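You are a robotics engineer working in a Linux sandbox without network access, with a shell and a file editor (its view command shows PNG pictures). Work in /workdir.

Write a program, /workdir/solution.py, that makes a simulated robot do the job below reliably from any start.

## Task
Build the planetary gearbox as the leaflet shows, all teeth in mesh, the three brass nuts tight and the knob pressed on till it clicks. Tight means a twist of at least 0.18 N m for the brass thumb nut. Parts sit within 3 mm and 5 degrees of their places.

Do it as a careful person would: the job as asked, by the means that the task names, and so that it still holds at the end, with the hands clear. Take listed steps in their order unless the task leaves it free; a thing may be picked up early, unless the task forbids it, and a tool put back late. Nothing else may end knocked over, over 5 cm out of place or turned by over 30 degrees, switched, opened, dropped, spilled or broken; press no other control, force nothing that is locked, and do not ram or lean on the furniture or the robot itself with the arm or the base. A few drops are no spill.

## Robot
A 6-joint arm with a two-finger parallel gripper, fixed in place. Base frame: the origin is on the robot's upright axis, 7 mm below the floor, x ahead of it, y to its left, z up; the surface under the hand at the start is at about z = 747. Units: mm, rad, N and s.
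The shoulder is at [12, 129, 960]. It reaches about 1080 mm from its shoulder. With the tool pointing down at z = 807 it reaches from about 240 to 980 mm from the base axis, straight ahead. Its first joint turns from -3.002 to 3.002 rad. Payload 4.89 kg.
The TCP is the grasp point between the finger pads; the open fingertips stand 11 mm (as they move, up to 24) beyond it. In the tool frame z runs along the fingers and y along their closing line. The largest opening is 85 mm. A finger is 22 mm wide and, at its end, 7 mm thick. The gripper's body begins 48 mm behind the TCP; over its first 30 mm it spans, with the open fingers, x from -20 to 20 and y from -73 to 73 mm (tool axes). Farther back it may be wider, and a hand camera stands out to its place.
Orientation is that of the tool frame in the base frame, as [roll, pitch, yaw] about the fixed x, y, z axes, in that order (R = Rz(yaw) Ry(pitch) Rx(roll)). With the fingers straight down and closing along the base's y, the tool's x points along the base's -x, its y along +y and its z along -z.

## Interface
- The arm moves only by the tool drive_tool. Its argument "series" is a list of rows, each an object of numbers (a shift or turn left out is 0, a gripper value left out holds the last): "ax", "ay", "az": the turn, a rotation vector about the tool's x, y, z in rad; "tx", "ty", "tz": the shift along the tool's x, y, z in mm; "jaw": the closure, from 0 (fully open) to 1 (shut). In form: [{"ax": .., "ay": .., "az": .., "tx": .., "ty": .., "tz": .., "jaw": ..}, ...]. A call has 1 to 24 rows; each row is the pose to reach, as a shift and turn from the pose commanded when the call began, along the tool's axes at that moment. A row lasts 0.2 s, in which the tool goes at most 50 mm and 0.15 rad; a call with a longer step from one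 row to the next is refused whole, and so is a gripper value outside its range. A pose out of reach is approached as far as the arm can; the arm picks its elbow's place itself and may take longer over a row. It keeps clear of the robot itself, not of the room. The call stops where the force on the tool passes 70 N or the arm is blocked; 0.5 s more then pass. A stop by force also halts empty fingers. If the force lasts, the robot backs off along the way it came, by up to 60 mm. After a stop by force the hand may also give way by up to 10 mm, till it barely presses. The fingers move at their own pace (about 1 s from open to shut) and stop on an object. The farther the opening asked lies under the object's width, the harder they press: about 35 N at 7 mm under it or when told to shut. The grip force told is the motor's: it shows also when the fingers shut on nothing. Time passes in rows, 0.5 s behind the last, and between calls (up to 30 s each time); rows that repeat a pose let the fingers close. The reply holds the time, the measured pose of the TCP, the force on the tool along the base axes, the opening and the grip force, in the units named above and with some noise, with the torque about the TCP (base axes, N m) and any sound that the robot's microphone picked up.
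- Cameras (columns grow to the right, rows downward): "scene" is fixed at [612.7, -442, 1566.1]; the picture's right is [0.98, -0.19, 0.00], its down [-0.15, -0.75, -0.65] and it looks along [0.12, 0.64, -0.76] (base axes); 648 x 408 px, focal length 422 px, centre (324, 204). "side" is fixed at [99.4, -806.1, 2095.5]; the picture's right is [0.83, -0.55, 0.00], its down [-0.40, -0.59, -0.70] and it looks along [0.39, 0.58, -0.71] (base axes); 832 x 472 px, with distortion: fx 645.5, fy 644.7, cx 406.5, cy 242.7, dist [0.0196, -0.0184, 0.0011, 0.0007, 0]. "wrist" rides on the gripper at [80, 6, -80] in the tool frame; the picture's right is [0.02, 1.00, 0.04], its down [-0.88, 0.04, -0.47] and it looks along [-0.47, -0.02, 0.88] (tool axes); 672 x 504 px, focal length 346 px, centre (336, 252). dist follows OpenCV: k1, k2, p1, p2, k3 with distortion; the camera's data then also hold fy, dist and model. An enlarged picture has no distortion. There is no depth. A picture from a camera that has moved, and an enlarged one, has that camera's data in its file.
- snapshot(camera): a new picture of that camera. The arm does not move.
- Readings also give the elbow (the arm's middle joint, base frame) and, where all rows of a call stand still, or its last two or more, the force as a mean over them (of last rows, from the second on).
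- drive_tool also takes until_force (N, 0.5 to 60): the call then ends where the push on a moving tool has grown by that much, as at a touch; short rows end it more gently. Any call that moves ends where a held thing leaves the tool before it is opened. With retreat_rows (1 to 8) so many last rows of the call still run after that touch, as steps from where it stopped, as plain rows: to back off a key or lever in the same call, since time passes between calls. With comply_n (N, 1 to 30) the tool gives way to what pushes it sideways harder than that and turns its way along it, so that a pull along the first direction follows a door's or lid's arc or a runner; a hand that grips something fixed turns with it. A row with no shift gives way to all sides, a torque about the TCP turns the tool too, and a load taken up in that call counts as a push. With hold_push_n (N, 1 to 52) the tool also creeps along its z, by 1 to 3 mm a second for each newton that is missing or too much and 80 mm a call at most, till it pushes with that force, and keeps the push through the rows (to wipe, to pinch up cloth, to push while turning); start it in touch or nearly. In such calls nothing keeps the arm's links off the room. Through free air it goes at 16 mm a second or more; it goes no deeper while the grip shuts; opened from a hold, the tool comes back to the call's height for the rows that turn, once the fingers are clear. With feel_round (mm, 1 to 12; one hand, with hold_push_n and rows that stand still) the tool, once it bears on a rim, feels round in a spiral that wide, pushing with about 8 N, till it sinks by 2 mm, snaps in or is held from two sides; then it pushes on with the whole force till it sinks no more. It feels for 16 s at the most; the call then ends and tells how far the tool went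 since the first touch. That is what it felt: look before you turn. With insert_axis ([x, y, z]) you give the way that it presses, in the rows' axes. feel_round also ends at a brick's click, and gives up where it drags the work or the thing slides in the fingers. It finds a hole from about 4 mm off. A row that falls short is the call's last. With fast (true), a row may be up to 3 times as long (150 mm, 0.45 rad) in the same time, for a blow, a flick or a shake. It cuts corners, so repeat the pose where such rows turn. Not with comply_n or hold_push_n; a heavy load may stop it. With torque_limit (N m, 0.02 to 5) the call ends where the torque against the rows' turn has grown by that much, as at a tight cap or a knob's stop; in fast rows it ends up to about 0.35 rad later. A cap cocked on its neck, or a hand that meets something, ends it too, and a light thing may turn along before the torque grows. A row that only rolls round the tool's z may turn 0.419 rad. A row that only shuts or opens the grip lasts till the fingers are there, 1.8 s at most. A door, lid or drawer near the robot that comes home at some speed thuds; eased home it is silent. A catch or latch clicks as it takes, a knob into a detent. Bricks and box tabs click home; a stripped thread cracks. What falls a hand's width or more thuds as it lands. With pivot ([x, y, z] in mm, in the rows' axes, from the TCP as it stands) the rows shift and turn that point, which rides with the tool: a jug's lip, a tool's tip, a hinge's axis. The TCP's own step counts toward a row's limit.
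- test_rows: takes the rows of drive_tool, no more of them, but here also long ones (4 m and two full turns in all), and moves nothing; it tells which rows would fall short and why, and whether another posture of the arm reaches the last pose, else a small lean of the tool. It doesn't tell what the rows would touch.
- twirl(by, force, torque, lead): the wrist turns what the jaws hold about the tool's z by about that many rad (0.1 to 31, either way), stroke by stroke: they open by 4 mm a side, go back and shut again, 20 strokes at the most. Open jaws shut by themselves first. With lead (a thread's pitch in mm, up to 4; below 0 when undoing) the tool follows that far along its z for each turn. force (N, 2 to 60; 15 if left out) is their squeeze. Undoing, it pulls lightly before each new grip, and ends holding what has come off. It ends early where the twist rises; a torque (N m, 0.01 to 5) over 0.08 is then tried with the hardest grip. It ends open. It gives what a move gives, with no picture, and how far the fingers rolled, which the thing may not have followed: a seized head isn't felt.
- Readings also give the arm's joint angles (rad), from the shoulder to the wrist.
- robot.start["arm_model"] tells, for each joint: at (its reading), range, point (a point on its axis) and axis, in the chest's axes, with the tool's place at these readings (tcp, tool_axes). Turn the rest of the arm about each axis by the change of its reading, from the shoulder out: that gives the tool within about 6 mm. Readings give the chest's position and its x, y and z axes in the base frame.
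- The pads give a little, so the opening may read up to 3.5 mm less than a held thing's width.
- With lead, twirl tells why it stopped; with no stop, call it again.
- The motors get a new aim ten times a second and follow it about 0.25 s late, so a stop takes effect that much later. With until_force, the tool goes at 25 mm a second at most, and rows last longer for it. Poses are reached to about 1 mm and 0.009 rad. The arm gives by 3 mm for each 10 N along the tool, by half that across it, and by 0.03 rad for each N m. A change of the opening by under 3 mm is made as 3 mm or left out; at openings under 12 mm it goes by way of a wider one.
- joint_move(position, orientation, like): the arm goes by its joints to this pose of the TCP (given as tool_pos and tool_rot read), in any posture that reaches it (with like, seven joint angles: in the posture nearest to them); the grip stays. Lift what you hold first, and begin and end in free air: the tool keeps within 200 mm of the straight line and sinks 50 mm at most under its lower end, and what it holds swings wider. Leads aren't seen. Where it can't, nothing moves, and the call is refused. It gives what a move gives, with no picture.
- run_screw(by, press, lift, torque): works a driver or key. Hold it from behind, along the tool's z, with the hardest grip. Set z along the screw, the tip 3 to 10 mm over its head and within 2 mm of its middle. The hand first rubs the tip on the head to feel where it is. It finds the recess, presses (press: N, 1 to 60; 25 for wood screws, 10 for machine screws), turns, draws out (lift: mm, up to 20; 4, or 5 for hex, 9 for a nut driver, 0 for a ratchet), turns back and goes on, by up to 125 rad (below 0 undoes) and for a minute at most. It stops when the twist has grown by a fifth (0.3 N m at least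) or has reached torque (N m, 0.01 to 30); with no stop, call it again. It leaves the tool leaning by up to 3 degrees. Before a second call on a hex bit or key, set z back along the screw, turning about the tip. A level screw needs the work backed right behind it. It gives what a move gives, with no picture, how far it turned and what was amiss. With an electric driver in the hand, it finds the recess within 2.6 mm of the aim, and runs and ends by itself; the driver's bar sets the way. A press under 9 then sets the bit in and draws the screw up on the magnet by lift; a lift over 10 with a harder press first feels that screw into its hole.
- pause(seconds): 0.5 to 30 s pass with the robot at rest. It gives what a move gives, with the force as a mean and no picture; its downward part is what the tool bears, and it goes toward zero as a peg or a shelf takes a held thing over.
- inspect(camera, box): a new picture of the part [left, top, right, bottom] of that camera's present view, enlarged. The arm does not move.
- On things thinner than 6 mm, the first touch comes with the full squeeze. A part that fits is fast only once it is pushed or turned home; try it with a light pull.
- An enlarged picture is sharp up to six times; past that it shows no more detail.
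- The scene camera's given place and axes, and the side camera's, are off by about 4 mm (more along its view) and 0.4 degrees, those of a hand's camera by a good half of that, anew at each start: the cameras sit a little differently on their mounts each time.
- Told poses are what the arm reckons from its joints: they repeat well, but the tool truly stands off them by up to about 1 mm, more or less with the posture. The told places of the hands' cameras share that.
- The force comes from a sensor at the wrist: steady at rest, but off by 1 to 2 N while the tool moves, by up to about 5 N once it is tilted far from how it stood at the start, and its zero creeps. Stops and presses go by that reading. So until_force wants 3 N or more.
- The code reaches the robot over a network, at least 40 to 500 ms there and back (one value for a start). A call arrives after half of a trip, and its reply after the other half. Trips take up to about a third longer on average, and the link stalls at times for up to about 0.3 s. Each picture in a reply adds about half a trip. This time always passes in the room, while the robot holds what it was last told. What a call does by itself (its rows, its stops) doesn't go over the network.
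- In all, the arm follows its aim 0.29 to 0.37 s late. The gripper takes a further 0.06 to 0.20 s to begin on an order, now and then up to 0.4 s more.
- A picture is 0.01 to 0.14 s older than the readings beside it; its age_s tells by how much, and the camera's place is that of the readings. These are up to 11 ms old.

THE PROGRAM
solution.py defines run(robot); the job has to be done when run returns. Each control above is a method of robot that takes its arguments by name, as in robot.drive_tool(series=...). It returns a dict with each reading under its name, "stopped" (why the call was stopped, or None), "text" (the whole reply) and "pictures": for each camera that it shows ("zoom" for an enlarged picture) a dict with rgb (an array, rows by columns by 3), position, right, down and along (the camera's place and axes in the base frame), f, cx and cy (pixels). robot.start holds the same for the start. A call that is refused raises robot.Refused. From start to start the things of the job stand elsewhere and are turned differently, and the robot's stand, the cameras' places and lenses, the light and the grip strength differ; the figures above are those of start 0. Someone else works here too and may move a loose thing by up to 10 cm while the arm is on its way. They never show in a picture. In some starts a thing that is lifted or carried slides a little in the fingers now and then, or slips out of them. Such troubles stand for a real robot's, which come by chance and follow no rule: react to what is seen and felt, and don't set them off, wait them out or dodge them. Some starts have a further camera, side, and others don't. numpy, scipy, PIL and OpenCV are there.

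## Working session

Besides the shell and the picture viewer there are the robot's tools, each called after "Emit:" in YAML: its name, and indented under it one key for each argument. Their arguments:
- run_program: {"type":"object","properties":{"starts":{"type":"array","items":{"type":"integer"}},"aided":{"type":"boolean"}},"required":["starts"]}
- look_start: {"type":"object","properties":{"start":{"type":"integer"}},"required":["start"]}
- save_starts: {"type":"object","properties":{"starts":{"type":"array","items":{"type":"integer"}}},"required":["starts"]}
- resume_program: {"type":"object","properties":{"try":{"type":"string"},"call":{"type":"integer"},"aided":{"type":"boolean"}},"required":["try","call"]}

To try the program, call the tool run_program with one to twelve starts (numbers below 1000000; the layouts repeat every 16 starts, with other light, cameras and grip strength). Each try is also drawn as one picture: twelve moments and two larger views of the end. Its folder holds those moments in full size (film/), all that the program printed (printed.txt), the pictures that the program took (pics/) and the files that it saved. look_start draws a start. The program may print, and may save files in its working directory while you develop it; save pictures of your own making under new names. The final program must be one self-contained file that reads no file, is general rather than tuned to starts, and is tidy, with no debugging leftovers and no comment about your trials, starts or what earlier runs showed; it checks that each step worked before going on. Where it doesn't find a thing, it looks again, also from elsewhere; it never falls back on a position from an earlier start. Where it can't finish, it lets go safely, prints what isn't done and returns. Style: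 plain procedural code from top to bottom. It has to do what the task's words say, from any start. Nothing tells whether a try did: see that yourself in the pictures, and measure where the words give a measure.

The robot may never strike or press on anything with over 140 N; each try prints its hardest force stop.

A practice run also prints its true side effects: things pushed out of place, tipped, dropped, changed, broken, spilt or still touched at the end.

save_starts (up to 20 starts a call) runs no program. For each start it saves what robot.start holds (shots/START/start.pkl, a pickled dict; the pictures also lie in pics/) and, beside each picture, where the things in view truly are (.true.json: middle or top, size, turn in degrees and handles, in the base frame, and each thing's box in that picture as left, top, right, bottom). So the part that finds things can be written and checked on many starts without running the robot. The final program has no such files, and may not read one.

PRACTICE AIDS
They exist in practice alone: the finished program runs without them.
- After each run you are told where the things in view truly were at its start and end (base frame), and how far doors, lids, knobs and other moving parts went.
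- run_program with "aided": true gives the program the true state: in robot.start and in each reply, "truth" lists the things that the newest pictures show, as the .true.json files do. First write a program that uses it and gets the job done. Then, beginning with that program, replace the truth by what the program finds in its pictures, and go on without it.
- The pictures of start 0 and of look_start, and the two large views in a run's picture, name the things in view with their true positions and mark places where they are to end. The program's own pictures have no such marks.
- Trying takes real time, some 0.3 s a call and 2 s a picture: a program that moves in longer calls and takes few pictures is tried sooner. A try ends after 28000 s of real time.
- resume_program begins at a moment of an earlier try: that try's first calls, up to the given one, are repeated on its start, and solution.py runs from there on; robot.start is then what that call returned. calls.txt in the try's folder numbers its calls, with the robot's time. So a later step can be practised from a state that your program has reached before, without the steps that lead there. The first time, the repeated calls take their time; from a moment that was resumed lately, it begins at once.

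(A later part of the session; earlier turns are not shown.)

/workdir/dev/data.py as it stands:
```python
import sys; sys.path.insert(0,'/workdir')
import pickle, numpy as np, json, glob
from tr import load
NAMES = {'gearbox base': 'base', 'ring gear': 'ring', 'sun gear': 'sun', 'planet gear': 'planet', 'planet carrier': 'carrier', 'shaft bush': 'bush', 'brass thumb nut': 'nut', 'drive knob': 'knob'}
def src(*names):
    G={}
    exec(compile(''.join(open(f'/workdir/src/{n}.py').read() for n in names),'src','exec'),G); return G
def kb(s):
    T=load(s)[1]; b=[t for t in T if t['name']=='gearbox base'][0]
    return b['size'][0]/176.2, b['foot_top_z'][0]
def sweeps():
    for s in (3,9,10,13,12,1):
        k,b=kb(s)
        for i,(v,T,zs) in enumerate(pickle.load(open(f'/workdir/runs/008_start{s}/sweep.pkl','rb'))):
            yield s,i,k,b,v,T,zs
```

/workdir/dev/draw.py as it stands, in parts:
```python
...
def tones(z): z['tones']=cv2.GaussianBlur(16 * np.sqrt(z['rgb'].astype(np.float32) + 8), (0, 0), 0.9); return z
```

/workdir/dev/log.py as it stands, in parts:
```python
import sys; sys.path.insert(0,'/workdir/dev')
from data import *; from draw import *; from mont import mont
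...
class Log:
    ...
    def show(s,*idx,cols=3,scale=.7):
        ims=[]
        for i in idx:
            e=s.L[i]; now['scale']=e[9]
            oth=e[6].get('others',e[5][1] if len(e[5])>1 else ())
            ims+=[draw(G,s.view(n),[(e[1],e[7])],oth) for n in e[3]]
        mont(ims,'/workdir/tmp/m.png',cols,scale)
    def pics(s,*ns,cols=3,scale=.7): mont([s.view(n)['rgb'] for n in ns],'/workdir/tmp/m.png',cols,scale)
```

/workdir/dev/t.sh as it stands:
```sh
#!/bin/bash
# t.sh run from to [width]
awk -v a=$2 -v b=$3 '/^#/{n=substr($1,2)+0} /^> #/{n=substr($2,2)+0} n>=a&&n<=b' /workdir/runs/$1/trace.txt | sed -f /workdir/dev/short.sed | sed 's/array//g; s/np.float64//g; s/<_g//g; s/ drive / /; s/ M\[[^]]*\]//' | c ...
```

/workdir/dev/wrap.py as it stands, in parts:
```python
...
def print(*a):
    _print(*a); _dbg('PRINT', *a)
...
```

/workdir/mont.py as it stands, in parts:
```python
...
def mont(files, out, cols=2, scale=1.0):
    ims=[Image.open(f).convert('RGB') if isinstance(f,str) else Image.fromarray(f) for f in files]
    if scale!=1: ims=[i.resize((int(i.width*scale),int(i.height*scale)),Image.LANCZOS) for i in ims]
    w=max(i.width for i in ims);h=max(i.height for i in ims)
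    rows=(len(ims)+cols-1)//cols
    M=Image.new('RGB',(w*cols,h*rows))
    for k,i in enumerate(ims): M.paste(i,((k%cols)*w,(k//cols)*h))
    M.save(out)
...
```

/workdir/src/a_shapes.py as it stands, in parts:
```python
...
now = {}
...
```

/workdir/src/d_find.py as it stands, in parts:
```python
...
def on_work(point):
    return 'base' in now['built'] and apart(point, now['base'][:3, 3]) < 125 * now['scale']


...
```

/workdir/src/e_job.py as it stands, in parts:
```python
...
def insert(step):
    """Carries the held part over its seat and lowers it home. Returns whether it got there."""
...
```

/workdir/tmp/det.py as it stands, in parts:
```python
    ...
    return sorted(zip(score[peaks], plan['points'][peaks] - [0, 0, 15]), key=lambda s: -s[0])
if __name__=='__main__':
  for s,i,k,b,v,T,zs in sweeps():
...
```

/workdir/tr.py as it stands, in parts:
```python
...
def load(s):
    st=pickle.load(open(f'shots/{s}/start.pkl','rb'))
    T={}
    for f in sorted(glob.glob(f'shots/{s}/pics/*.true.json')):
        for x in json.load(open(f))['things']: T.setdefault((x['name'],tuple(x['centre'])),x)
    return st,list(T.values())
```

Emit:
run_program:
  starts: [2,3,4,5,6,7,9,10,11,13,14,15]
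  aided: true

```text
start 2: the program ran to its end; ended at 595 s after 299 calls; force stops 0; side effects: gb planet2 was dropped, not set down; picture: runs/012_start2/film.png
truly, at the start (base frame, mm): gearbox base middle [771.0, 107.0, 774.0], turned -82.0 degrees; ring gear middle [803.0, 325.0, 753.0], turned -76.0 degrees; sun gear middle [661.0, -236.0, 770.0], turned -159.0 degrees; planet gear middle [498.0, -25.0, 757.0], turned -81.0 degrees; planet gear middle [653.0, 383.0, 757.0], turned -10.0 degrees; planet gear middle [858.0, -260.0, 757.0], turned -114.0 degrees; planet carrier middle [779.0, -110.0, 750.0], turned 100.0 degrees; shaft bush middle [573.0, -31.0, 753.0], turned 117.0 degrees; brass thumb nut middle [473.0, 289.0, 754.0], turned 16.0 degrees; brass thumb nut middle [647.0, 95.0, 754.0], turned 176.0 degrees; brass thumb nut middle [645.0, 296.0, 754.0], turned 96.0 degrees; drive knob middle [960.0, 382.0, 759.0], turned -137.0 degrees
truly, at the end (base frame, mm): gearbox base middle [771.0, 107.0, 774.0], turned -82.0 degrees; ring gear middle [725.0, 92.0, 774.0], turned -92.0 degrees; sun gear middle [683.0, -213.0, 770.0], turned -65.0 degrees; planet gear middle [567.0, -96.0, 757.0], turned 158.0 degrees; planet gear middle [694.0, 470.0, 757.0], turned 36.0 degrees; planet gear middle [891.0, -262.0, 757.0], turned -131.0 degrees; planet carrier middle [779.0, -110.0, 750.0], turned 100.0 degrees; shaft bush middle [703.0, -17.0, 753.0], turned 63.0 degrees; brass thumb nut middle [533.0, 294.0, 758.0], turned 77.0 degrees; brass thumb nut middle [682.0, 79.0, 756.0], turned 77.0 degrees; brass thumb nut middle [686.0, 271.0, 754.0], turned 35.0 degrees; drive knob middle [604.0, 180.0, 759.0], turned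 117.0 degrees; leaflet middle [1016.0, 20.0, 889.0], turned -96.0 degrees

start 3: the program ran to its end; ended at 483 s after 261 calls; force stops 0; side effects: gb nut0 was dropped, not set down; picture: runs/012_start3/film.png
truly, at the start (base frame, mm): gearbox base middle [631.0, 152.0, 767.0], turned -178.0 degrees; ring gear middle [675.0, 367.0, 747.0], turned -81.0 degrees; sun gear middle [792.0, 246.0, 763.0], turned 36.0 degrees; planet gear middle [472.0, -152.0, 750.0], turned 71.0 degrees; planet gear middle [680.0, 519.0, 750.0], turned 110.0 degrees; planet gear middle [775.0, 508.0, 750.0], turned -61.0 degrees; planet carrier middle [743.0, -30.0, 744.0], turned -146.0 degrees; shaft bush middle [658.0, -33.0, 747.0], turned -64.0 degrees; brass thumb nut middle [748.0, -238.0, 747.0], turned -95.0 degrees; brass thumb nut middle [854.0, 465.0, 747.0], turned 41.0 degrees; brass thumb nut middle [850.0, 162.0, 747.0], turned 132.0 degrees; drive knob middle [480.0, 40.0, 752.0], turned -131.0 degrees; extruder cover middle [631.0, -335.0, 747.0], turned -39.0 degrees; leaflet middle [1023.0, 50.0, 880.0], turned -89.0 degrees
truly, at the end (base frame, mm): gearbox base middle [631.0, 152.0, 767.0], turned -178.0 degrees; ring gear middle [560.0, 150.0, 763.0], turned -81.0 degrees; sun gear middle [733.0, 237.0, 753.0], turned 126.0 degrees; planet gear middle [507.0, -105.0, 750.0], turned 120.0 degrees; planet gear middle [680.0, 507.0, 750.0], turned 161.0 degrees; planet gear middle [776.0, 494.0, 750.0], turned -84.0 degrees; planet carrier middle [746.0, -35.0, 744.0], turned -144.0 degrees; shaft bush middle [668.0, -19.0, 750.0], turned -125.0 degrees; brass thumb nut middle [742.0, -212.0, 751.0], turned -57.0 degrees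; brass thumb nut middle [828.0, 454.0, 747.0], turned 106.0 degrees; brass thumb nut middle [822.0, 157.0, 751.0], turned 79.0 degrees; drive knob middle [460.0, 59.0, 752.0], turned -24.0 degrees; extruder cover middle [631.0, -335.0, 747.0], turned -39.0 degrees

start 4: the program ran to its end; ended at 559 s after 286 calls; force stops 0; side effects: none; picture: runs/012_start4/film.png
truly, at the start (base frame, mm): gearbox base middle [606.0, -25.0, 770.0], turned 165.0 degrees; ring gear middle [673.0, 227.0, 749.0], turned -87.0 degrees; sun gear middle [746.0, -384.0, 766.0], turned -7.0 degrees; planet gear middle [821.0, 119.0, 752.0], turned 90.0 degrees; planet gear middle [684.0, 358.0, 752.0], turned -95.0 degrees; planet gear middle [502.0, 256.0, 752.0], turned -136.0 degrees; planet carrier middle [720.0, -218.0, 746.0], turned -31.0 degrees; shaft bush middle [468.0, -334.0, 749.0], turned -82.0 degrees; brass thumb nut middle [605.0, 391.0, 749.0], turned 89.0 degrees; brass thumb nut middle [584.0, -139.0, 749.0], turned 73.0 degrees; brass thumb nut middle [780.0, -8.0, 749.0], turned -105.0 degrees; drive knob middle [672.0, -367.0, 755.0], turned 46.0 degrees; extruder cover middle [548.0, -448.0, 749.0], turned -119.0 degrees; red thumb nut middle [644.0, -450.0, 749.0], turned -53.0 degrees; extruder body middle [570.0, -567.0, 749.0], turned -78.0 degrees
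truly, at the end (base frame, mm): gearbox base middle [606.0, -24.0, 770.0], turned 165.0 degrees; ring gear middle [607.0, -24.0, 766.0], turned -108.0 degrees; sun gear middle [746.0, -384.0, 766.0], turned -7.0 degrees; planet gear middle [821.0, 119.0, 752.0], turned 90.0 degrees; planet gear middle [684.0, 358.0, 752.0], turned -95.0 degrees; planet gear middle [502.0, 256.0, 752.0], turned -136.0 degrees; planet carrier middle [720.0, -218.0, 746.0], turned -31.0 degrees; shaft bush middle [468.0, -334.0, 749.0], turned -82.0 degrees; brass thumb nut middle [605.0, 391.0, 749.0], turned 89.0 degrees; brass thumb nut middle [584.0, -139.0, 749.0], turned 73.0 degrees; brass thumb nut middle [780.0, -8.0, 749.0], turned -105.0 degrees; drive knob middle [672.0, -367.0, 755.0], turned 46.0 degrees; leaflet middle [989.0, 40.0, 876.0], turned -84.0 degrees; red thumb nut middle [644.0, -450.0, 749.0], turned -53.0 degrees; extruder cover middle [548.0, -448.0, 749.0], turned -119.0 degrees

start 5: the program ran to its end; ended at 473 s after 303 calls; force stops 0; side effects: gb nut2 was dropped, not set down; picture: runs/012_start5/film.png
truly, at the start (base frame, mm): gearbox base middle [676.0, 144.0, 777.0], turned -97.0 degrees; ring gear middle [646.0, 349.0, 754.0], turned -94.0 degrees; sun gear middle [583.0, -173.0, 772.0], turned -143.0 degrees; planet gear middle [805.0, 429.0, 758.0], turned 109.0 degrees; planet gear middle [454.0, 282.0, 758.0], turned 6.0 degrees; planet gear middle [486.0, 107.0, 758.0], turned 171.0 degrees; planet carrier middle [794.0, -41.0, 751.0], turned -111.0 degrees; shaft bush middle [440.0, 365.0, 754.0], turned -124.0 degrees; brass thumb nut middle [426.0, 492.0, 755.0], turned 14.0 degrees; brass thumb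 nut middle [491.0, 201.0, 755.0], turned 17.0 degrees; brass thumb nut middle [691.0, -203.0, 755.0], turned -121.0 degrees; drive knob middle [803.0, 105.0, 760.0], turned -65.0 degrees
truly, at the end (base frame, mm): gearbox base middle [676.0, 144.0, 777.0], turned -97.0 degrees; ring gear middle [676.0, 144.0, 773.0], turned -138.0 degrees; sun gear middle [670.0, 152.0, 779.0], turned -22.0 degrees; planet gear middle [802.0, 408.0, 758.0], turned 66.0 degrees; planet gear middle [492.0, 256.0, 758.0], turned -66.0 degrees; planet gear middle [505.0, 126.0, 758.0], turned -179.0 degrees; planet carrier middle [730.0, -43.0, 751.0], turned -103.0 degrees; shaft bush middle [355.0, 301.0, 754.0], turned 24.0 degrees; brass thumb nut middle [446.0, 520.0, 755.0], turned -46.0 degrees; brass thumb nut middle [737.0, 137.0, 787.0], turned 20.0 degrees; brass thumb nut middle [704.0, -165.0, 755.0], turned -58.0 degrees; drive knob middle [835.0, 152.0, 763.0], turned -163.0 degrees; leaflet middle [987.0, 96.0, 870.0], turned -92.0 degrees

start 6: the program ran to its end; ended at 486 s after 301 calls; force stops 0; side effects: gb nut2 was dropped, not set down; picture: runs/012_start6/film.png
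truly, at the start (base frame, mm): gearbox base middle [748.0, 210.0, 763.0], turned -74.0 degrees; ring gear middle [608.0, 493.0, 739.0], turned 177.0 degrees; sun gear middle [708.0, 49.0, 758.0], turned -136.0 degrees; planet gear middle [540.0, 642.0, 743.0], turned 95.0 degrees; planet gear middle [830.0, 26.0, 743.0], turned -66.0 degrees; planet gear middle [552.0, 264.0, 743.0], turned -13.0 degrees; planet carrier middle [872.0, -130.0, 735.0], turned 91.0 degrees; shaft bush middle [856.0, 364.0, 739.0], turned -15.0 degrees; brass thumb nut middle [809.0, 483.0, 740.0], turned -153.0 degrees; brass thumb nut middle [774.0, 424.0, 740.0], turned 43.0 degrees; brass thumb nut middle [574.0, 31.0, 740.0], turned 175.0 degrees; drive knob middle [641.0, -84.0, 745.0], turned -23.0 degrees
truly, at the end (base frame, mm): gearbox base middle [748.0, 210.0, 763.0], turned -74.0 degrees; ring gear middle [748.0, 210.0, 758.0], turned 136.0 degrees; sun gear middle [748.0, 210.0, 777.0], turned -100.0 degrees; planet gear middle [548.0, 630.0, 743.0], turned 162.0 degrees; planet gear middle [789.0, 222.0, 762.0], turned -57.0 degrees; planet gear middle [773.0, 174.0, 762.0], turned -22.0 degrees; planet carrier middle [886.0, -138.0, 735.0], turned 84.0 degrees; shaft bush middle [862.0, 346.0, 743.0], turned -68.0 degrees; brass thumb nut middle [825.0, 465.0, 740.0], turned -176.0 degrees; brass thumb nut middle [707.0, 207.0, 759.0], turned 137.0 degrees; brass thumb nut middle [638.0, 27.0, 744.0], turned 64.0 degrees; drive knob middle [604.0, -77.0, 712.0], turned -133.0 degrees; extruder cover middle [740.0, -259.0, 738.0], turned -78.0 degrees; red thumb nut middle [875.0, -264.0, 740.0], turned -65.0 degrees; extruder body middle [692.0, -390.0, 739.0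], turned -115.0 degrees; red thumb nut middle [789.0, -354.0, 740.0], turned -114.0 degrees

start 7: the program ran to its end; ended at 448 s after 268 calls; force stops 0; side effects: gb nut1 was dropped, not set down; picture: runs/012_start7/film.png
truly, at the start (base frame, mm): gearbox base middle [733.0, 73.0, 766.0], turned -100.0 degrees; ring gear middle [597.0, 301.0, 744.0], turned -147.0 degrees; sun gear middle [610.0, -66.0, 762.0], turned 120.0 degrees; planet gear middle [887.0, 365.0, 748.0], turned 66.0 degrees; planet gear middle [746.0, 374.0, 748.0], turned 130.0 degrees; planet gear middle [627.0, -166.0, 748.0], turned 14.0 degrees; planet carrier middle [903.0, -255.0, 741.0], turned -39.0 degrees; shaft bush middle [704.0, -154.0, 744.0], turned 2.0 degrees; brass thumb nut middle [701.0, -231.0, 745.0], turned -98.0 degrees; brass thumb nut middle [826.0, 331.0, 745.0], turned -107.0 degrees; brass thumb nut middle [805.0, 282.0, 745.0], turned -162.0 degrees; drive knob middle [735.0, -91.0, 750.0], turned 1.0 degrees; extruder cover middle [607.0, -400.0, 744.0], turned -67.0 degrees
truly, at the end (base frame, mm):

start 9: the program ran to its end; ended at 601 s after 323 calls; force stops 0; side effects: gb nut1 was dropped, not set down; picture: runs/012_start9/film.png
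truly, at the start (base frame, mm): gearbox base middle [811.0, 17.0, 761.0], turned -85.0 degrees; ring gear middle [608.0, 188.0, 739.0], turned -46.0 degrees; sun gear middle [615.0, -67.0, 756.0], turned -91.0 degrees; planet gear middle [787.0, -143.0, 742.0], turned -15.0 degrees; planet gear middle [760.0, 373.0, 742.0], turned 98.0 degrees; planet gear middle [807.0, 172.0, 742.0], turned 166.0 degrees; planet carrier middle [776.0, -253.0, 736.0], turned -51.0 degrees; shaft bush middle [1015.0, 273.0, 739.0], turned 45.0 degrees; brass thumb nut middle [785.0, -314.0, 740.0], turned -169.0 degrees; brass thumb nut middle [837.0, 336.0, 740.0], turned 139.0 degrees; brass thumb nut middle [668.0, -237.0, 740.0], turned -7.0 degrees; drive knob middle [879.0, -121.0, 745.0], turned -51.0 degrees
truly, at the end (base frame, mm): gearbox base middle [811.0, 17.0, 761.0], turned -85.0 degrees; ring gear middle [811.0, 17.0, 756.0], turned -68.0 degrees; sun gear middle [811.0, 17.0, 773.0], turned -99.0 degrees; planet gear middle [789.0, 49.0, 760.0], turned -56.0 degrees; planet gear middle [794.0, -18.0, 760.0], turned 136.0 degrees; planet gear middle [849.0, 21.0, 760.0], turned 160.0 degrees; planet carrier middle [923.0, 65.0, 741.0], turned -64.0 degrees; shaft bush middle [826.0, 202.0, 739.0], turned -160.0 degrees; brass thumb nut middle [809.0, -226.0, 740.0], turned -121.0 degrees; brass thumb nut middle [855.0, 312.0, 740.0], turned 117.0 degrees; brass thumb nut middle [720.0, -157.0, 740.0], turned -139.0 degrees; drive knob middle [759.0, -127.0, 747.0], turned 24.0 degrees; leaflet middle [1051.0, -28.0, 871.0], turned -95.0 degrees; extruder cover middle [758.0, -476.0, 739.0], turned -146.0 degrees; red thumb nut middle [833.0, -536.0, 740.0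], turned -65.0 degrees

start 10: the program ran to its end; ended at 527 s after 318 calls; force stops 0; side effects: gb nut0 was dropped, not set down; picture: runs/012_start10/film.png
truly, at the start (base frame, mm): gearbox base middle [768.0, 119.0, 768.0], turned -96.0 degrees; ring gear middle [739.0, 333.0, 745.0], turned -96.0 degrees; sun gear middle [560.0, 204.0, 763.0], turned -63.0 degrees; planet gear middle [671.0, -152.0, 748.0], turned 79.0 degrees; planet gear middle [787.0, -44.0, 748.0], turned -1.0 degrees; planet gear middle [554.0, 94.0, 748.0], turned -126.0 degrees; planet carrier middle [806.0, -201.0, 741.0], turned 117.0 degrees; shaft bush middle [643.0, -22.0, 745.0], turned -161.0 degrees; brass thumb nut middle [838.0, 389.0, 745.0], turned -122.0 degrees; brass thumb nut middle [510.0, 444.0, 745.0], turned 172.0 degrees; brass thumb nut middle [776.0, 471.0, 745.0], turned 27.0 degrees; drive knob middle [602.0, 443.0, 751.0], turned -135.0 degrees
truly, at the end (base frame, mm): gearbox base middle [768.0, 119.0, 768.0], turned -96.0 degrees; ring gear middle [769.0, 119.0, 763.0], turned -138.0 degrees; sun gear middle [769.0, 119.0, 782.0], turned -85.0 degrees; planet gear middle [743.0, 85.0, 767.0], turned 128.0 degrees; planet gear middle [811.0, 114.0, 767.0], turned -16.0 degrees; planet gear middle [751.0, 158.0, 767.0], turned 152.0 degrees; planet carrier middle [708.0, 125.0, 775.0], turned 114.0 degrees; shaft bush middle [751.0, -87.0, 745.0], turned 137.0 degrees; brass thumb nut middle [830.0, 390.0, 745.0], turned -60.0 degrees; brass thumb nut middle [538.0, 434.0, 745.0], turned -166.0 degrees; brass thumb nut middle [793.0, 449.0, 745.0], turned -3.0 degrees; drive knob middle [622.0, 361.0, 757.0],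 turned -157.0 degrees; leaflet middle [1004.0, 192.0, 862.0], turned -80.0 degrees

start 11: the program ran to its end; ended at 507 s after 339 calls; force stops 0; side effects: gb nut2 was dropped, not set down; picture: runs/012_start11/film.png
truly, at the start (base frame, mm): gearbox base middle [676.0, 265.0, 761.0], turned 102.0 degrees; ring gear middle [584.0, 483.0, 738.0], turned -85.0 degrees; sun gear middle [622.0, -111.0, 756.0], turned -46.0 degrees; planet gear middle [753.0, 507.0, 742.0], turned -124.0 degrees; planet gear middle [620.0, 666.0, 742.0], turned 24.0 degrees; planet gear middle [467.0, 192.0, 742.0], turned -156.0 degrees; planet carrier middle [510.0, 12.0, 734.0], turned 175.0 degrees; shaft bush middle [525.0, 103.0, 738.0], turned 138.0 degrees; brass thumb nut middle [707.0, 132.0, 739.0], turned 76.0 degrees; brass thumb nut middle [502.0, -78.0, 739.0], turned 86.0 degrees; brass thumb nut middle [504.0, 627.0, 739.0], turned -108.0 degrees; drive knob middle [484.0, 728.0, 744.0], turned -80.0 degrees; red thumb nut middle [712.0, -185.0, 739.0], turned -55.0 degrees; extruder cover middle [612.0, -268.0, 737.0], turned -68.0 degrees; extruder body middle [591.0, -385.0, 738.0], turned -36.0 degrees
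truly, at the end (base frame, mm): gearbox base middle [676.0, 265.0, 761.0], turned 102.0 degrees; ring gear middle [676.0, 265.0, 757.0], turned -104.0 degrees; sun gear middle [676.0, 265.0, 775.0], turned -4.0 degrees; planet gear middle [704.0, 233.0, 760.0], turned 156.0 degrees; planet gear middle [690.0, 305.0, 760.0], turned 36.0 degrees; planet gear middle [635.0, 256.0, 760.0], turned -156.0 degrees; planet carrier middle [683.0, 257.0, 777.0], turned -138.0 degrees; shaft bush middle [639.0, 295.0, 763.0], turned 31.0 degrees; brass thumb nut middle [670.0, 215.0, 763.0], turned 78.0 degrees; brass thumb nut middle [525.0, -69.0, 741.0], turned 48.0 degrees; brass thumb nut middle [532.0, 599.0, 739.0], turned -176.0 degrees; drive knob middle [719.0, 271.0, 767.0], turned -123.0 degrees; leaflet middle [939.0, 232.0, 873.0], turned -85.0 degrees

start 13: the program ran to its end; ended at 582 s after 341 calls; force stops 0; side effects: none; picture: runs/012_start13/film.png
truly, at the start (base frame, mm): gearbox base middle [733.0, 172.0, 764.0], turned 152.0 degrees; ring gear middle [705.0, 562.0, 742.0], turned 53.0 degrees; sun gear middle [524.0, 232.0, 760.0], turned -170.0 degrees; planet gear middle [713.0, -234.0, 746.0], turned 140.0 degrees; planet gear middle [691.0, -29.0, 746.0], turned 81.0 degrees; planet gear middle [946.0, 573.0, 746.0], turned 59.0 degrees; planet carrier middle [794.0, -82.0, 739.0], turned -118.0 degrees; shaft bush middle [441.0, 310.0, 742.0], turned -122.0 degrees; brass thumb nut middle [738.0, 402.0, 743.0], turned -149.0 degrees; brass thumb nut middle [863.0, 12.0, 743.0], turned -13.0 degrees; brass thumb nut middle [818.0, 415.0, 743.0], turned -67.0 degrees; drive knob middle [578.0, -148.0, 748.0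], turned 120.0 degrees; extruder cover middle [606.0, -292.0, 743.0], turned -58.0 degrees; extruder body middle [600.0, -465.0, 742.0], turned -48.0 degrees; red thumb nut middle [709.0, -359.0, 743.0], turned -90.0 degrees; red thumb nut middle [764.0, -407.0, 743.0], turned -101.0 degrees
truly, at the end (base frame, mm): gearbox base middle [733.0, 172.0, 764.0], turned 152.0 degrees; ring gear middle [733.0, 172.0, 760.0], turned 8.0 degrees; sun gear middle [733.0, 172.0, 777.0], turned -168.0 degrees; planet gear middle [772.0, 174.0, 763.0], turned 162.0 degrees; planet gear middle [714.0, 138.0, 763.0], turned 137.0 degrees; planet gear middle [712.0, 205.0, 763.0], turned -30.0 degrees; planet carrier middle [742.0, 172.0, 778.0], turned -88.0 degrees; shaft bush middle [686.0, 188.0, 765.0], turned 122.0 degrees; brass thumb nut middle [785.0, 410.0, 743.0], turned 22.0 degrees; brass thumb nut middle [718.0, 190.0, 790.0], turned -13.0 degrees; brass thumb nut middle [810.0, 401.0, 745.0], turned 0.0 degrees; drive knob middle [738.0, 291.0, 748.0], turned 95.0 degrees; leaflet middle [1025.0, 199.0, 862.0], turned -95.0 degrees

start 14: the program ran to its end; ended at 495 s after 318 calls; force stops 0; side effects: gb nut0 was dropped, not set down; picture: runs/012_start14/film.png
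truly, at the start (base frame, mm): gearbox base middle [680.0, 28.0, 766.0], turned -76.0 degrees; ring gear middle [579.0, 235.0, 744.0], turned -81.0 degrees; sun gear middle [527.0, -7.0, 762.0], turned 143.0 degrees; planet gear middle [635.0, 433.0, 747.0], turned -14.0 degrees; planet gear middle [515.0, -111.0, 747.0], turned 175.0 degrees; planet gear middle [576.0, 380.0, 747.0], turned -65.0 degrees; planet carrier middle [641.0, -287.0, 740.0], turned 122.0 degrees; shaft bush middle [749.0, -195.0, 744.0], turned 19.0 degrees; brass thumb nut middle [516.0, 373.0, 744.0], turned -80.0 degrees; brass thumb nut middle [868.0, 242.0, 744.0], turned -165.0 degrees; brass thumb nut middle [459.0, -149.0, 744.0], turned 34.0 degrees; drive knob middle [464.0, -259.0, 750.0], turned 0.0 degrees
truly, at the end (base frame, mm): gearbox base middle [680.0, 28.0, 766.0], turned -76.0 degrees; ring gear middle [681.0, 29.0, 762.0], turned -101.0 degrees; sun gear middle [680.0, 28.0, 780.0], turned 150.0 degrees; planet gear middle [670.0, -11.0, 765.0], turned 27.0 degrees; planet gear middle [720.0, 38.0, 765.0], turned -163.0 degrees; planet gear middle [652.0, 57.0, 765.0], turned -143.0 degrees; planet carrier middle [678.0, 18.0, 781.0], turned 164.0 degrees; shaft bush middle [681.0, 81.0, 767.0], turned 26.0 degrees; brass thumb nut middle [526.0, 358.0, 749.0], turned 1.0 degrees; brass thumb nut middle [836.0, 243.0, 744.0], turned -57.0 degrees; brass thumb nut middle [716.0, -4.0, 762.0], turned 86.0 degrees; drive knob middle [780.0, 98.0, 750.0], turned -122.0 degrees; leaflet middle [943.0, -68.0, 866.0], turned -80.0 degrees

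start 15: the program ran to its end; ended at 514 s after 353 calls; force stops 0; side effects: none; picture: runs/012_start15/film.png
truly, at the start (base frame, mm): gearbox base middle [773.0, 65.0, 766.0], turned -164.0 degrees; ring gear middle [767.0, 244.0, 746.0], turned -78.0 degrees; sun gear middle [618.0, 38.0, 762.0], turned -51.0 degrees; planet gear middle [701.0, -229.0, 749.0], turned -116.0 degrees; planet gear middle [784.0, 498.0, 749.0], turned 78.0 degrees; planet gear middle [712.0, -366.0, 749.0], turned -119.0 degrees; planet carrier middle [841.0, -312.0, 742.0], turned 128.0 degrees; shaft bush middle [711.0, -117.0, 746.0], turned 95.0 degrees; brass thumb nut middle [809.0, -118.0, 746.0], turned 139.0 degrees; brass thumb nut middle [569.0, 348.0, 746.0], turned 25.0 degrees; brass thumb nut middle [859.0, 278.0, 746.0], turned -115.0 degrees; drive knob middle [544.0, 257.0, 751.0], turned 80.0 degrees; extruder cover middle [607.0, -451.0, 746.0], turned -68.0 degrees; red thumb nut middle [703.0, -494.0, 746.0], turned -132.0 degrees; extruder body middle [623.0, -607.0, 746.0], turned -62.0 degrees
truly, at the end (base frame, mm): gearbox base middle [774.0, 66.0, 766.0], turned -164.0 degrees; ring gear middle [773.0, 67.0, 762.0], turned -92.0 degrees; sun gear middle [773.0, 66.0, 779.0], turned -40.0 degrees; planet gear middle [784.0, 30.0, 766.0], turned -149.0 degrees; planet gear middle [800.0, 94.0, 766.0], turned 92.0 degrees; planet gear middle [737.0, 75.0, 766.0], turned -101.0 degrees; planet carrier middle [776.0, 58.0, 780.0], turned -164.0 degrees; shaft bush middle [711.0, -117.0, 746.0], turned 95.0 degrees; brass thumb nut middle [784.0, 30.0, 798.0], turned -66.0 degrees; brass thumb nut middle [569.0, 348.0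, 746.0], turned 25.0 degrees; brass thumb nut middle [859.0, 278.0, 746.0], turned -115.0 degrees; drive knob middle [544.0, 257.0, 751.0], turned 80.0 degrees; leaflet middle [1056.0, 78.0, 882.0], turned -95.0 degrees
```

```bash
cd /workdir && python3 dev/summ.py 012_start4 | cut -c1-900; dev/t.sh 012_start4 56 72 150 | head -40; grep -h -c SAMPLE runs/012*/trace.txt | tr '\n' ' '; grep LOST runs/012*/trace.txt
```

```text
012_start4 calTrue,0.9633,741.94,[-3.461,-2.34 ,1.323],[ 0.002,0; #61 wiggle(0.7,([-0.03,0.16,2.39])); #62 wiggle(1.0,([-0.03,0.06,2.29])); #63 wiggle(1.7,([ 0.27,-0.14,2.19])); #69 wiggle(0.7,([0.05,0.51,2.14])); #70 wiggle(1.0,([0.35,0.11,2.04])); #71 wiggle(1.7,([0.15,0.01,1.94])); #76 check_work F; #98 wiggle(0.7,([ 1.27,-0.49,2.73])); #99 wiggle(1.0,([-0.13,0.01,2.63])); #100 wiggle(1.7,([-0.03,0.81,2.53])); #109 wiggle(0.7,([-0.29,0.3 ,2.17])); #110 wiggle(1.0,([ 0.01,-0.5 ,2.27])); #111 wiggle(1.7,([ 0.01,-0.1 ,2.07])); #116 check_work F; #133 wiggle(0.7,([ 0.18,-0.01,2.57])); #134 wiggle(1.0,([0.18,0.29,2.47])); #135 wiggle(1.7,([-0.02,-0.21,2.37])); #141 wiggle(0.7,([0.47,0.12,2.44])); #142 wiggle(1.0,([ 0.37,-0.08,2.34])); #143 wiggle(1.7,([0.17,0.32,2.14])); #155 wiggle(0.7,([ 0.44,-0.32,1.97])); #159 check_work F; #176 wiggle(0.7,([ 0.82,-0.55,2.73])); #177 wiggle(1.0,([ 0.02
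    min {'find': (0.92, 'ring', '[167]'), 'pick': (0.92, 'ring', '[111]'), 'check_base': (0.63, 'base', '[143]'), 'check_work': (0.92, 'ring', '[163]')}
#56 t97.9 settle<insert [603.0,38.7,795.6] F[-0.1,0.6,-0.1] op15.2 g52.3  
#57 t99.3 settle<insert [603.7,38.9,795.3] F[0.0,0.4,-0.2] op15.2 g51.8  
#58 t100.7 settle<insert [603.5,39.8,795.1] F[-0.2,0.1,-0.6] op15.2 g51.5  
#59 t102.2 settle<insert [603.3,39.0,795.4] F[-0.5,0.6,-0.3] op15.2 g51.9  
#60 t103.9 go<press [603.5,38.8,789.6] F[0.1,0.3,0.8] op15.2 g52.0 {'until_force': 6} stopped in row 5 TOUCH
> #60 t103.9 press (6,([ 0.17,-0.34, 2.49]),False)
#61 t109.3 wiggle<insert [603.3,39.3,789.5] F[0.4,0.4,8.7] op15.2 g52.3 {'hold_push_n': 7} 
> #61 t109.3 wiggle (0.7,([-0.03, 0.16, 2.39]))
#62 t114.7 wiggle<insert [603.3,39.2,789.4] F[-2.1,0.6,8.9] op15.2 g51.6 {'hold_push_n': 7} 
> #62 t114.7 wiggle (1.0,([-0.03, 0.06, 2.29]))
#63 t120.2 wiggle<insert [603.6,39.0,789.3] F[-1.0,1.5,8.5] op15.2 g51.9 {'hold_push_n': 7} 
> #63 t120.2 wiggle (1.7,([ 0.27,-0.14, 2.19]))
#64 t121.8 go<insert [603.0,38.9,796.3] F[-0.2,0.2,-0.7] op15.2 g51.3 {'until_force': 12} 
  fit[119] base check_base [65] [606.82,-26.21,740.92] yaw -105.25 tilt [0.21,-0.19] d [0.02,-0.12,0.74] m=0.70
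  fit[121] ring check_hold [66] [606.55,-26.11,766.37] yaw -22.27 tilt [0.36,-0.03] d [-0.05,-0.06,0.33] m=0.94
> #66 t121.8 check_hold (True,'ring [-0.22,-65.42,-29.43] yaw -25.62 tilt [0.55,0.26] op 15.2')
#67 t123.7 go<insert [603.0,39.0,795.0] F[-0.2,0.6,-0.5] op15.2 g51.4 {'until_force': 8} 
#68 t125.4 go<press [603.1,38.7,789.2] F[0.2,0.1,0.9] op15.2 g51.4 {'until_force': 6} stopped in row 5 TOUCH
> #68 t125.4 press (6,([-0.15,-0.39, 2.14]),False)
#69 t130.8 wiggle<insert [603.3,39.6,789.2] F[-0.4,-0.4,8.2] op15.2 g52.1 {'hold_push_n': 7} 
> #69 t130.8 wiggle (0.7,([0.05,0.51,2.14]))
#70 t136.3 wiggle<insert [603.6,39.2,789.1] F[-1.7,0.6,7.7] op15.2 g51.8 {'hold_push_n': 7} 
> #70 t136.3 wiggle (1.0,([0.35,0.11,2.04]))
#71 t141.7 wiggle<insert [603.4,39.1,789.0] F[0.3,1.3,7.4] op15.2 g51.9 {'hold_push_n': 7} 
> #71 t141.7 wiggle (1.7,([0.15,0.01,1.94]))
> #71 t141.7 insert ((('ring',0),),True)
#72 t143.6 set_fingers<let_go<mount [603.3,39.1,789.1] F[0.2,0.3,-0.1] op20.0 g0.1  
6 5 5 5 0 10 11 0 10 8 7 6 
```

```bash
cd /workdir && dev/t.sh 012_start4 0 76 150 | grep -E 'base|calibrate \(|check_work' | grep -v '^#' | head -24; grep -h 'calibrate (\|measure_base \[' runs/01[12]*/trace.txt | grep '^>' | grep -v False | sed 's/np.float64//g' | awk '/calibrate/{b=$7} /measure_base/{gsub(/[(),\]]/,"",b); z=$7; gsub(/\]/,"",z); printf "%.2f ", z-b}'
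```

```text
> #10 t26.4 calibrate (True,(0.9633),(741.94),([-3.461,-2.34 , 1.323]),([ 0.002, 0.004,-0.007]))
  fit[37] base recognise [13] [606.42,-25.51,738.6] yaw -105.01 tilt [-0.0,-0.04] d [0.96,-0.83,0.51] m=0.85
  fit[38] base recognise [13] [606.4,-25.47,738.86] yaw -105.01 tilt [0.01,-0.09] d [-0.02,0.04,0.26] m=0.84
> #13 t33.8 recognise ('base',([607.,-26.,757.]),1,'[606.4,-25.47,738.86] yaw -105.01 tilt [0.01,-0.09]')
  fit[101] base measure_base [33,34,36,37,39,40] [606.04,-25.54,740.18] yaw -104.96 tilt [0.5,0.26] d [-0.36,-0.06,1.32] m=0.53
  fit[102] base measure_base [33,34,36,37,39,40] [606.11,-25.52,740.28] yaw -14.90 tilt [0.62,0.45] d [-0.28,-0.05,1.42] m=0.28
  fit[103] base measure_base [33,34,36,37,39,40] [606.09,-25.51,740.23] yaw 75.11 tilt [0.65,0.39] d [-0.3,-0.04,1.37] m=0.26
  fit[104] base measure_base [33,34,36,37,39,40] [606.11,-25.53,740.27] yaw 165.08 tilt [0.69,0.41] d [-0.28,-0.05,1.41] m=0.28
  fit[105] base measure_base [33] [606.09,-25.29,740.25] yaw -104.96 tilt [0.62,0.39] d [0.05,0.25,0.07] m=0.59
  fit[106] base measure_base [36] [606.15,-25.66,740.35] yaw -104.89 tilt [0.4,0.37] d [0.12,-0.13,0.18] m=0.65
  fit[107] base measure_base [39] [605.98,-25.6,740.37] yaw -105.12 tilt [0.73,0.36] d [-0.06,-0.07,0.19] m=0.61
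> #40 t71.6 measure_base [606.04,-25.54,740.18] yaw -104.96 tilt [0.0,0.0]
  fit[115] base check_base [51] [606.79,-26.1,741.45] yaw -105.07 tilt [-0.02,-0.07] d [0.76,-0.56,1.27] m=0.89
  fit[119] base check_base [65] [606.82,-26.21,740.92] yaw -105.25 tilt [0.21,-0.19] d [0.02,-0.12,0.74] m=0.70
  fit[123] ring check_work [76] [606.69,-25.37,759.45] yaw -22.32 tilt [0.0,-0.16] d [-0.95,-0.11,2.13] m=0.94
> #76 t147.9 check_work (False,False)
-0.63 -0.29 -0.35 -0.03 -0.28 -0.45 -0.79 -0.39 -0.41 -1.09 -0.29 -0.25 -0.38 -0.34 -0.31 -0.60 -0.52 -0.34 -1.76 -0.35 -0.23 -0.24 -0.50 
```

```bash
cd /workdir && cat > dev/samples.py <<'EOF'
import sys; sys.path.insert(0,'/workdir/dev')
from log import *
import os
def build():
    S=[]
    for d in sorted(glob.glob('/workdir/runs/012_*'),key=lambda d:int(d.split('start')[1])):
        L=Log(os.path.basename(d))
        for e in L.L:
            if e[0]=='sample':
                S.append(dict(run=L.run,kind=e[1],wide=[L.V[n] for n in e[2]],close=[L.V[n] for n in e[3]],truth=e[4],now=pickle.loads(e[5])))
    pickle.dump(S,open('/workdir/tmp/samples.pkl','wb'))
def pic(v): return tones(dict(v,rgb=cv2.imdecode(v['png'],1)))
def samples(): return pickle.load(open('/workdir/tmp/samples.pkl','rb'))
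if __name__=='__main__':
    build(); S=samples(); ims=[]; out=[]
    for i,s in enumerate(S):
        now.update(s['now']); w=on_work(s['truth']['centre']); t=s['truth']['tilt']
        out.append(f"{i}:{s['kind']}{'W' if w else ''}{t:.0f}")
        if w or t>3 and t<177:
            im=pic(s['close'][-1])['rgb'][42:462,126:546].copy(); cv2.putText(im,out[-1],(5,36),0,1.3,(255,255,255),3); ims.append(im)
    print(' '.join(out)); mont(ims,'/workdir/tmp/m.png',8,.46)
EOF
python3 dev/samples.py
```

```text
0:ringW0 1:sun0 2:planet0 3:planet180 4:planet0 5:nutW24 6:nut0 7:nut90 8:bush180 9:knob180 10:ringW13 11:sun113 12:planet0 13:planet0 14:planet0 15:carrier0 16:nut90 17:nut0 18:nut90 19:bush47 20:knob180 21:sunW113 22:planet0 23:planet0 24:planet0 25:carrier0 26:nutW25 27:nut0 28:nut180 29:bush180 30:knob59 31:planetW180 32:planet0 33:carrier0 34:nutW180 35:nut90 36:nut0 37:bush45 38:knob121 39:planetW168 40:carrier0 41:nutW90 42:nut48 43:nut0 44:bush50 45:knob0 46:carrier13 47:nut180 48:nut0 49:nut180 50:bush180 51:knob59 52:carrierW3 53:nut0 54:nut0 55:nut0 56:bush0 57:knob90 58:nutW148 59:nut47 60:nut0 61:bushW139 62:knobW39 63:nutW0 64:nut180 65:nut47 66:bushW90 67:knobW180 68:nutW180 69:nut180 70:nut72 71:bushW65 72:knobW0
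```

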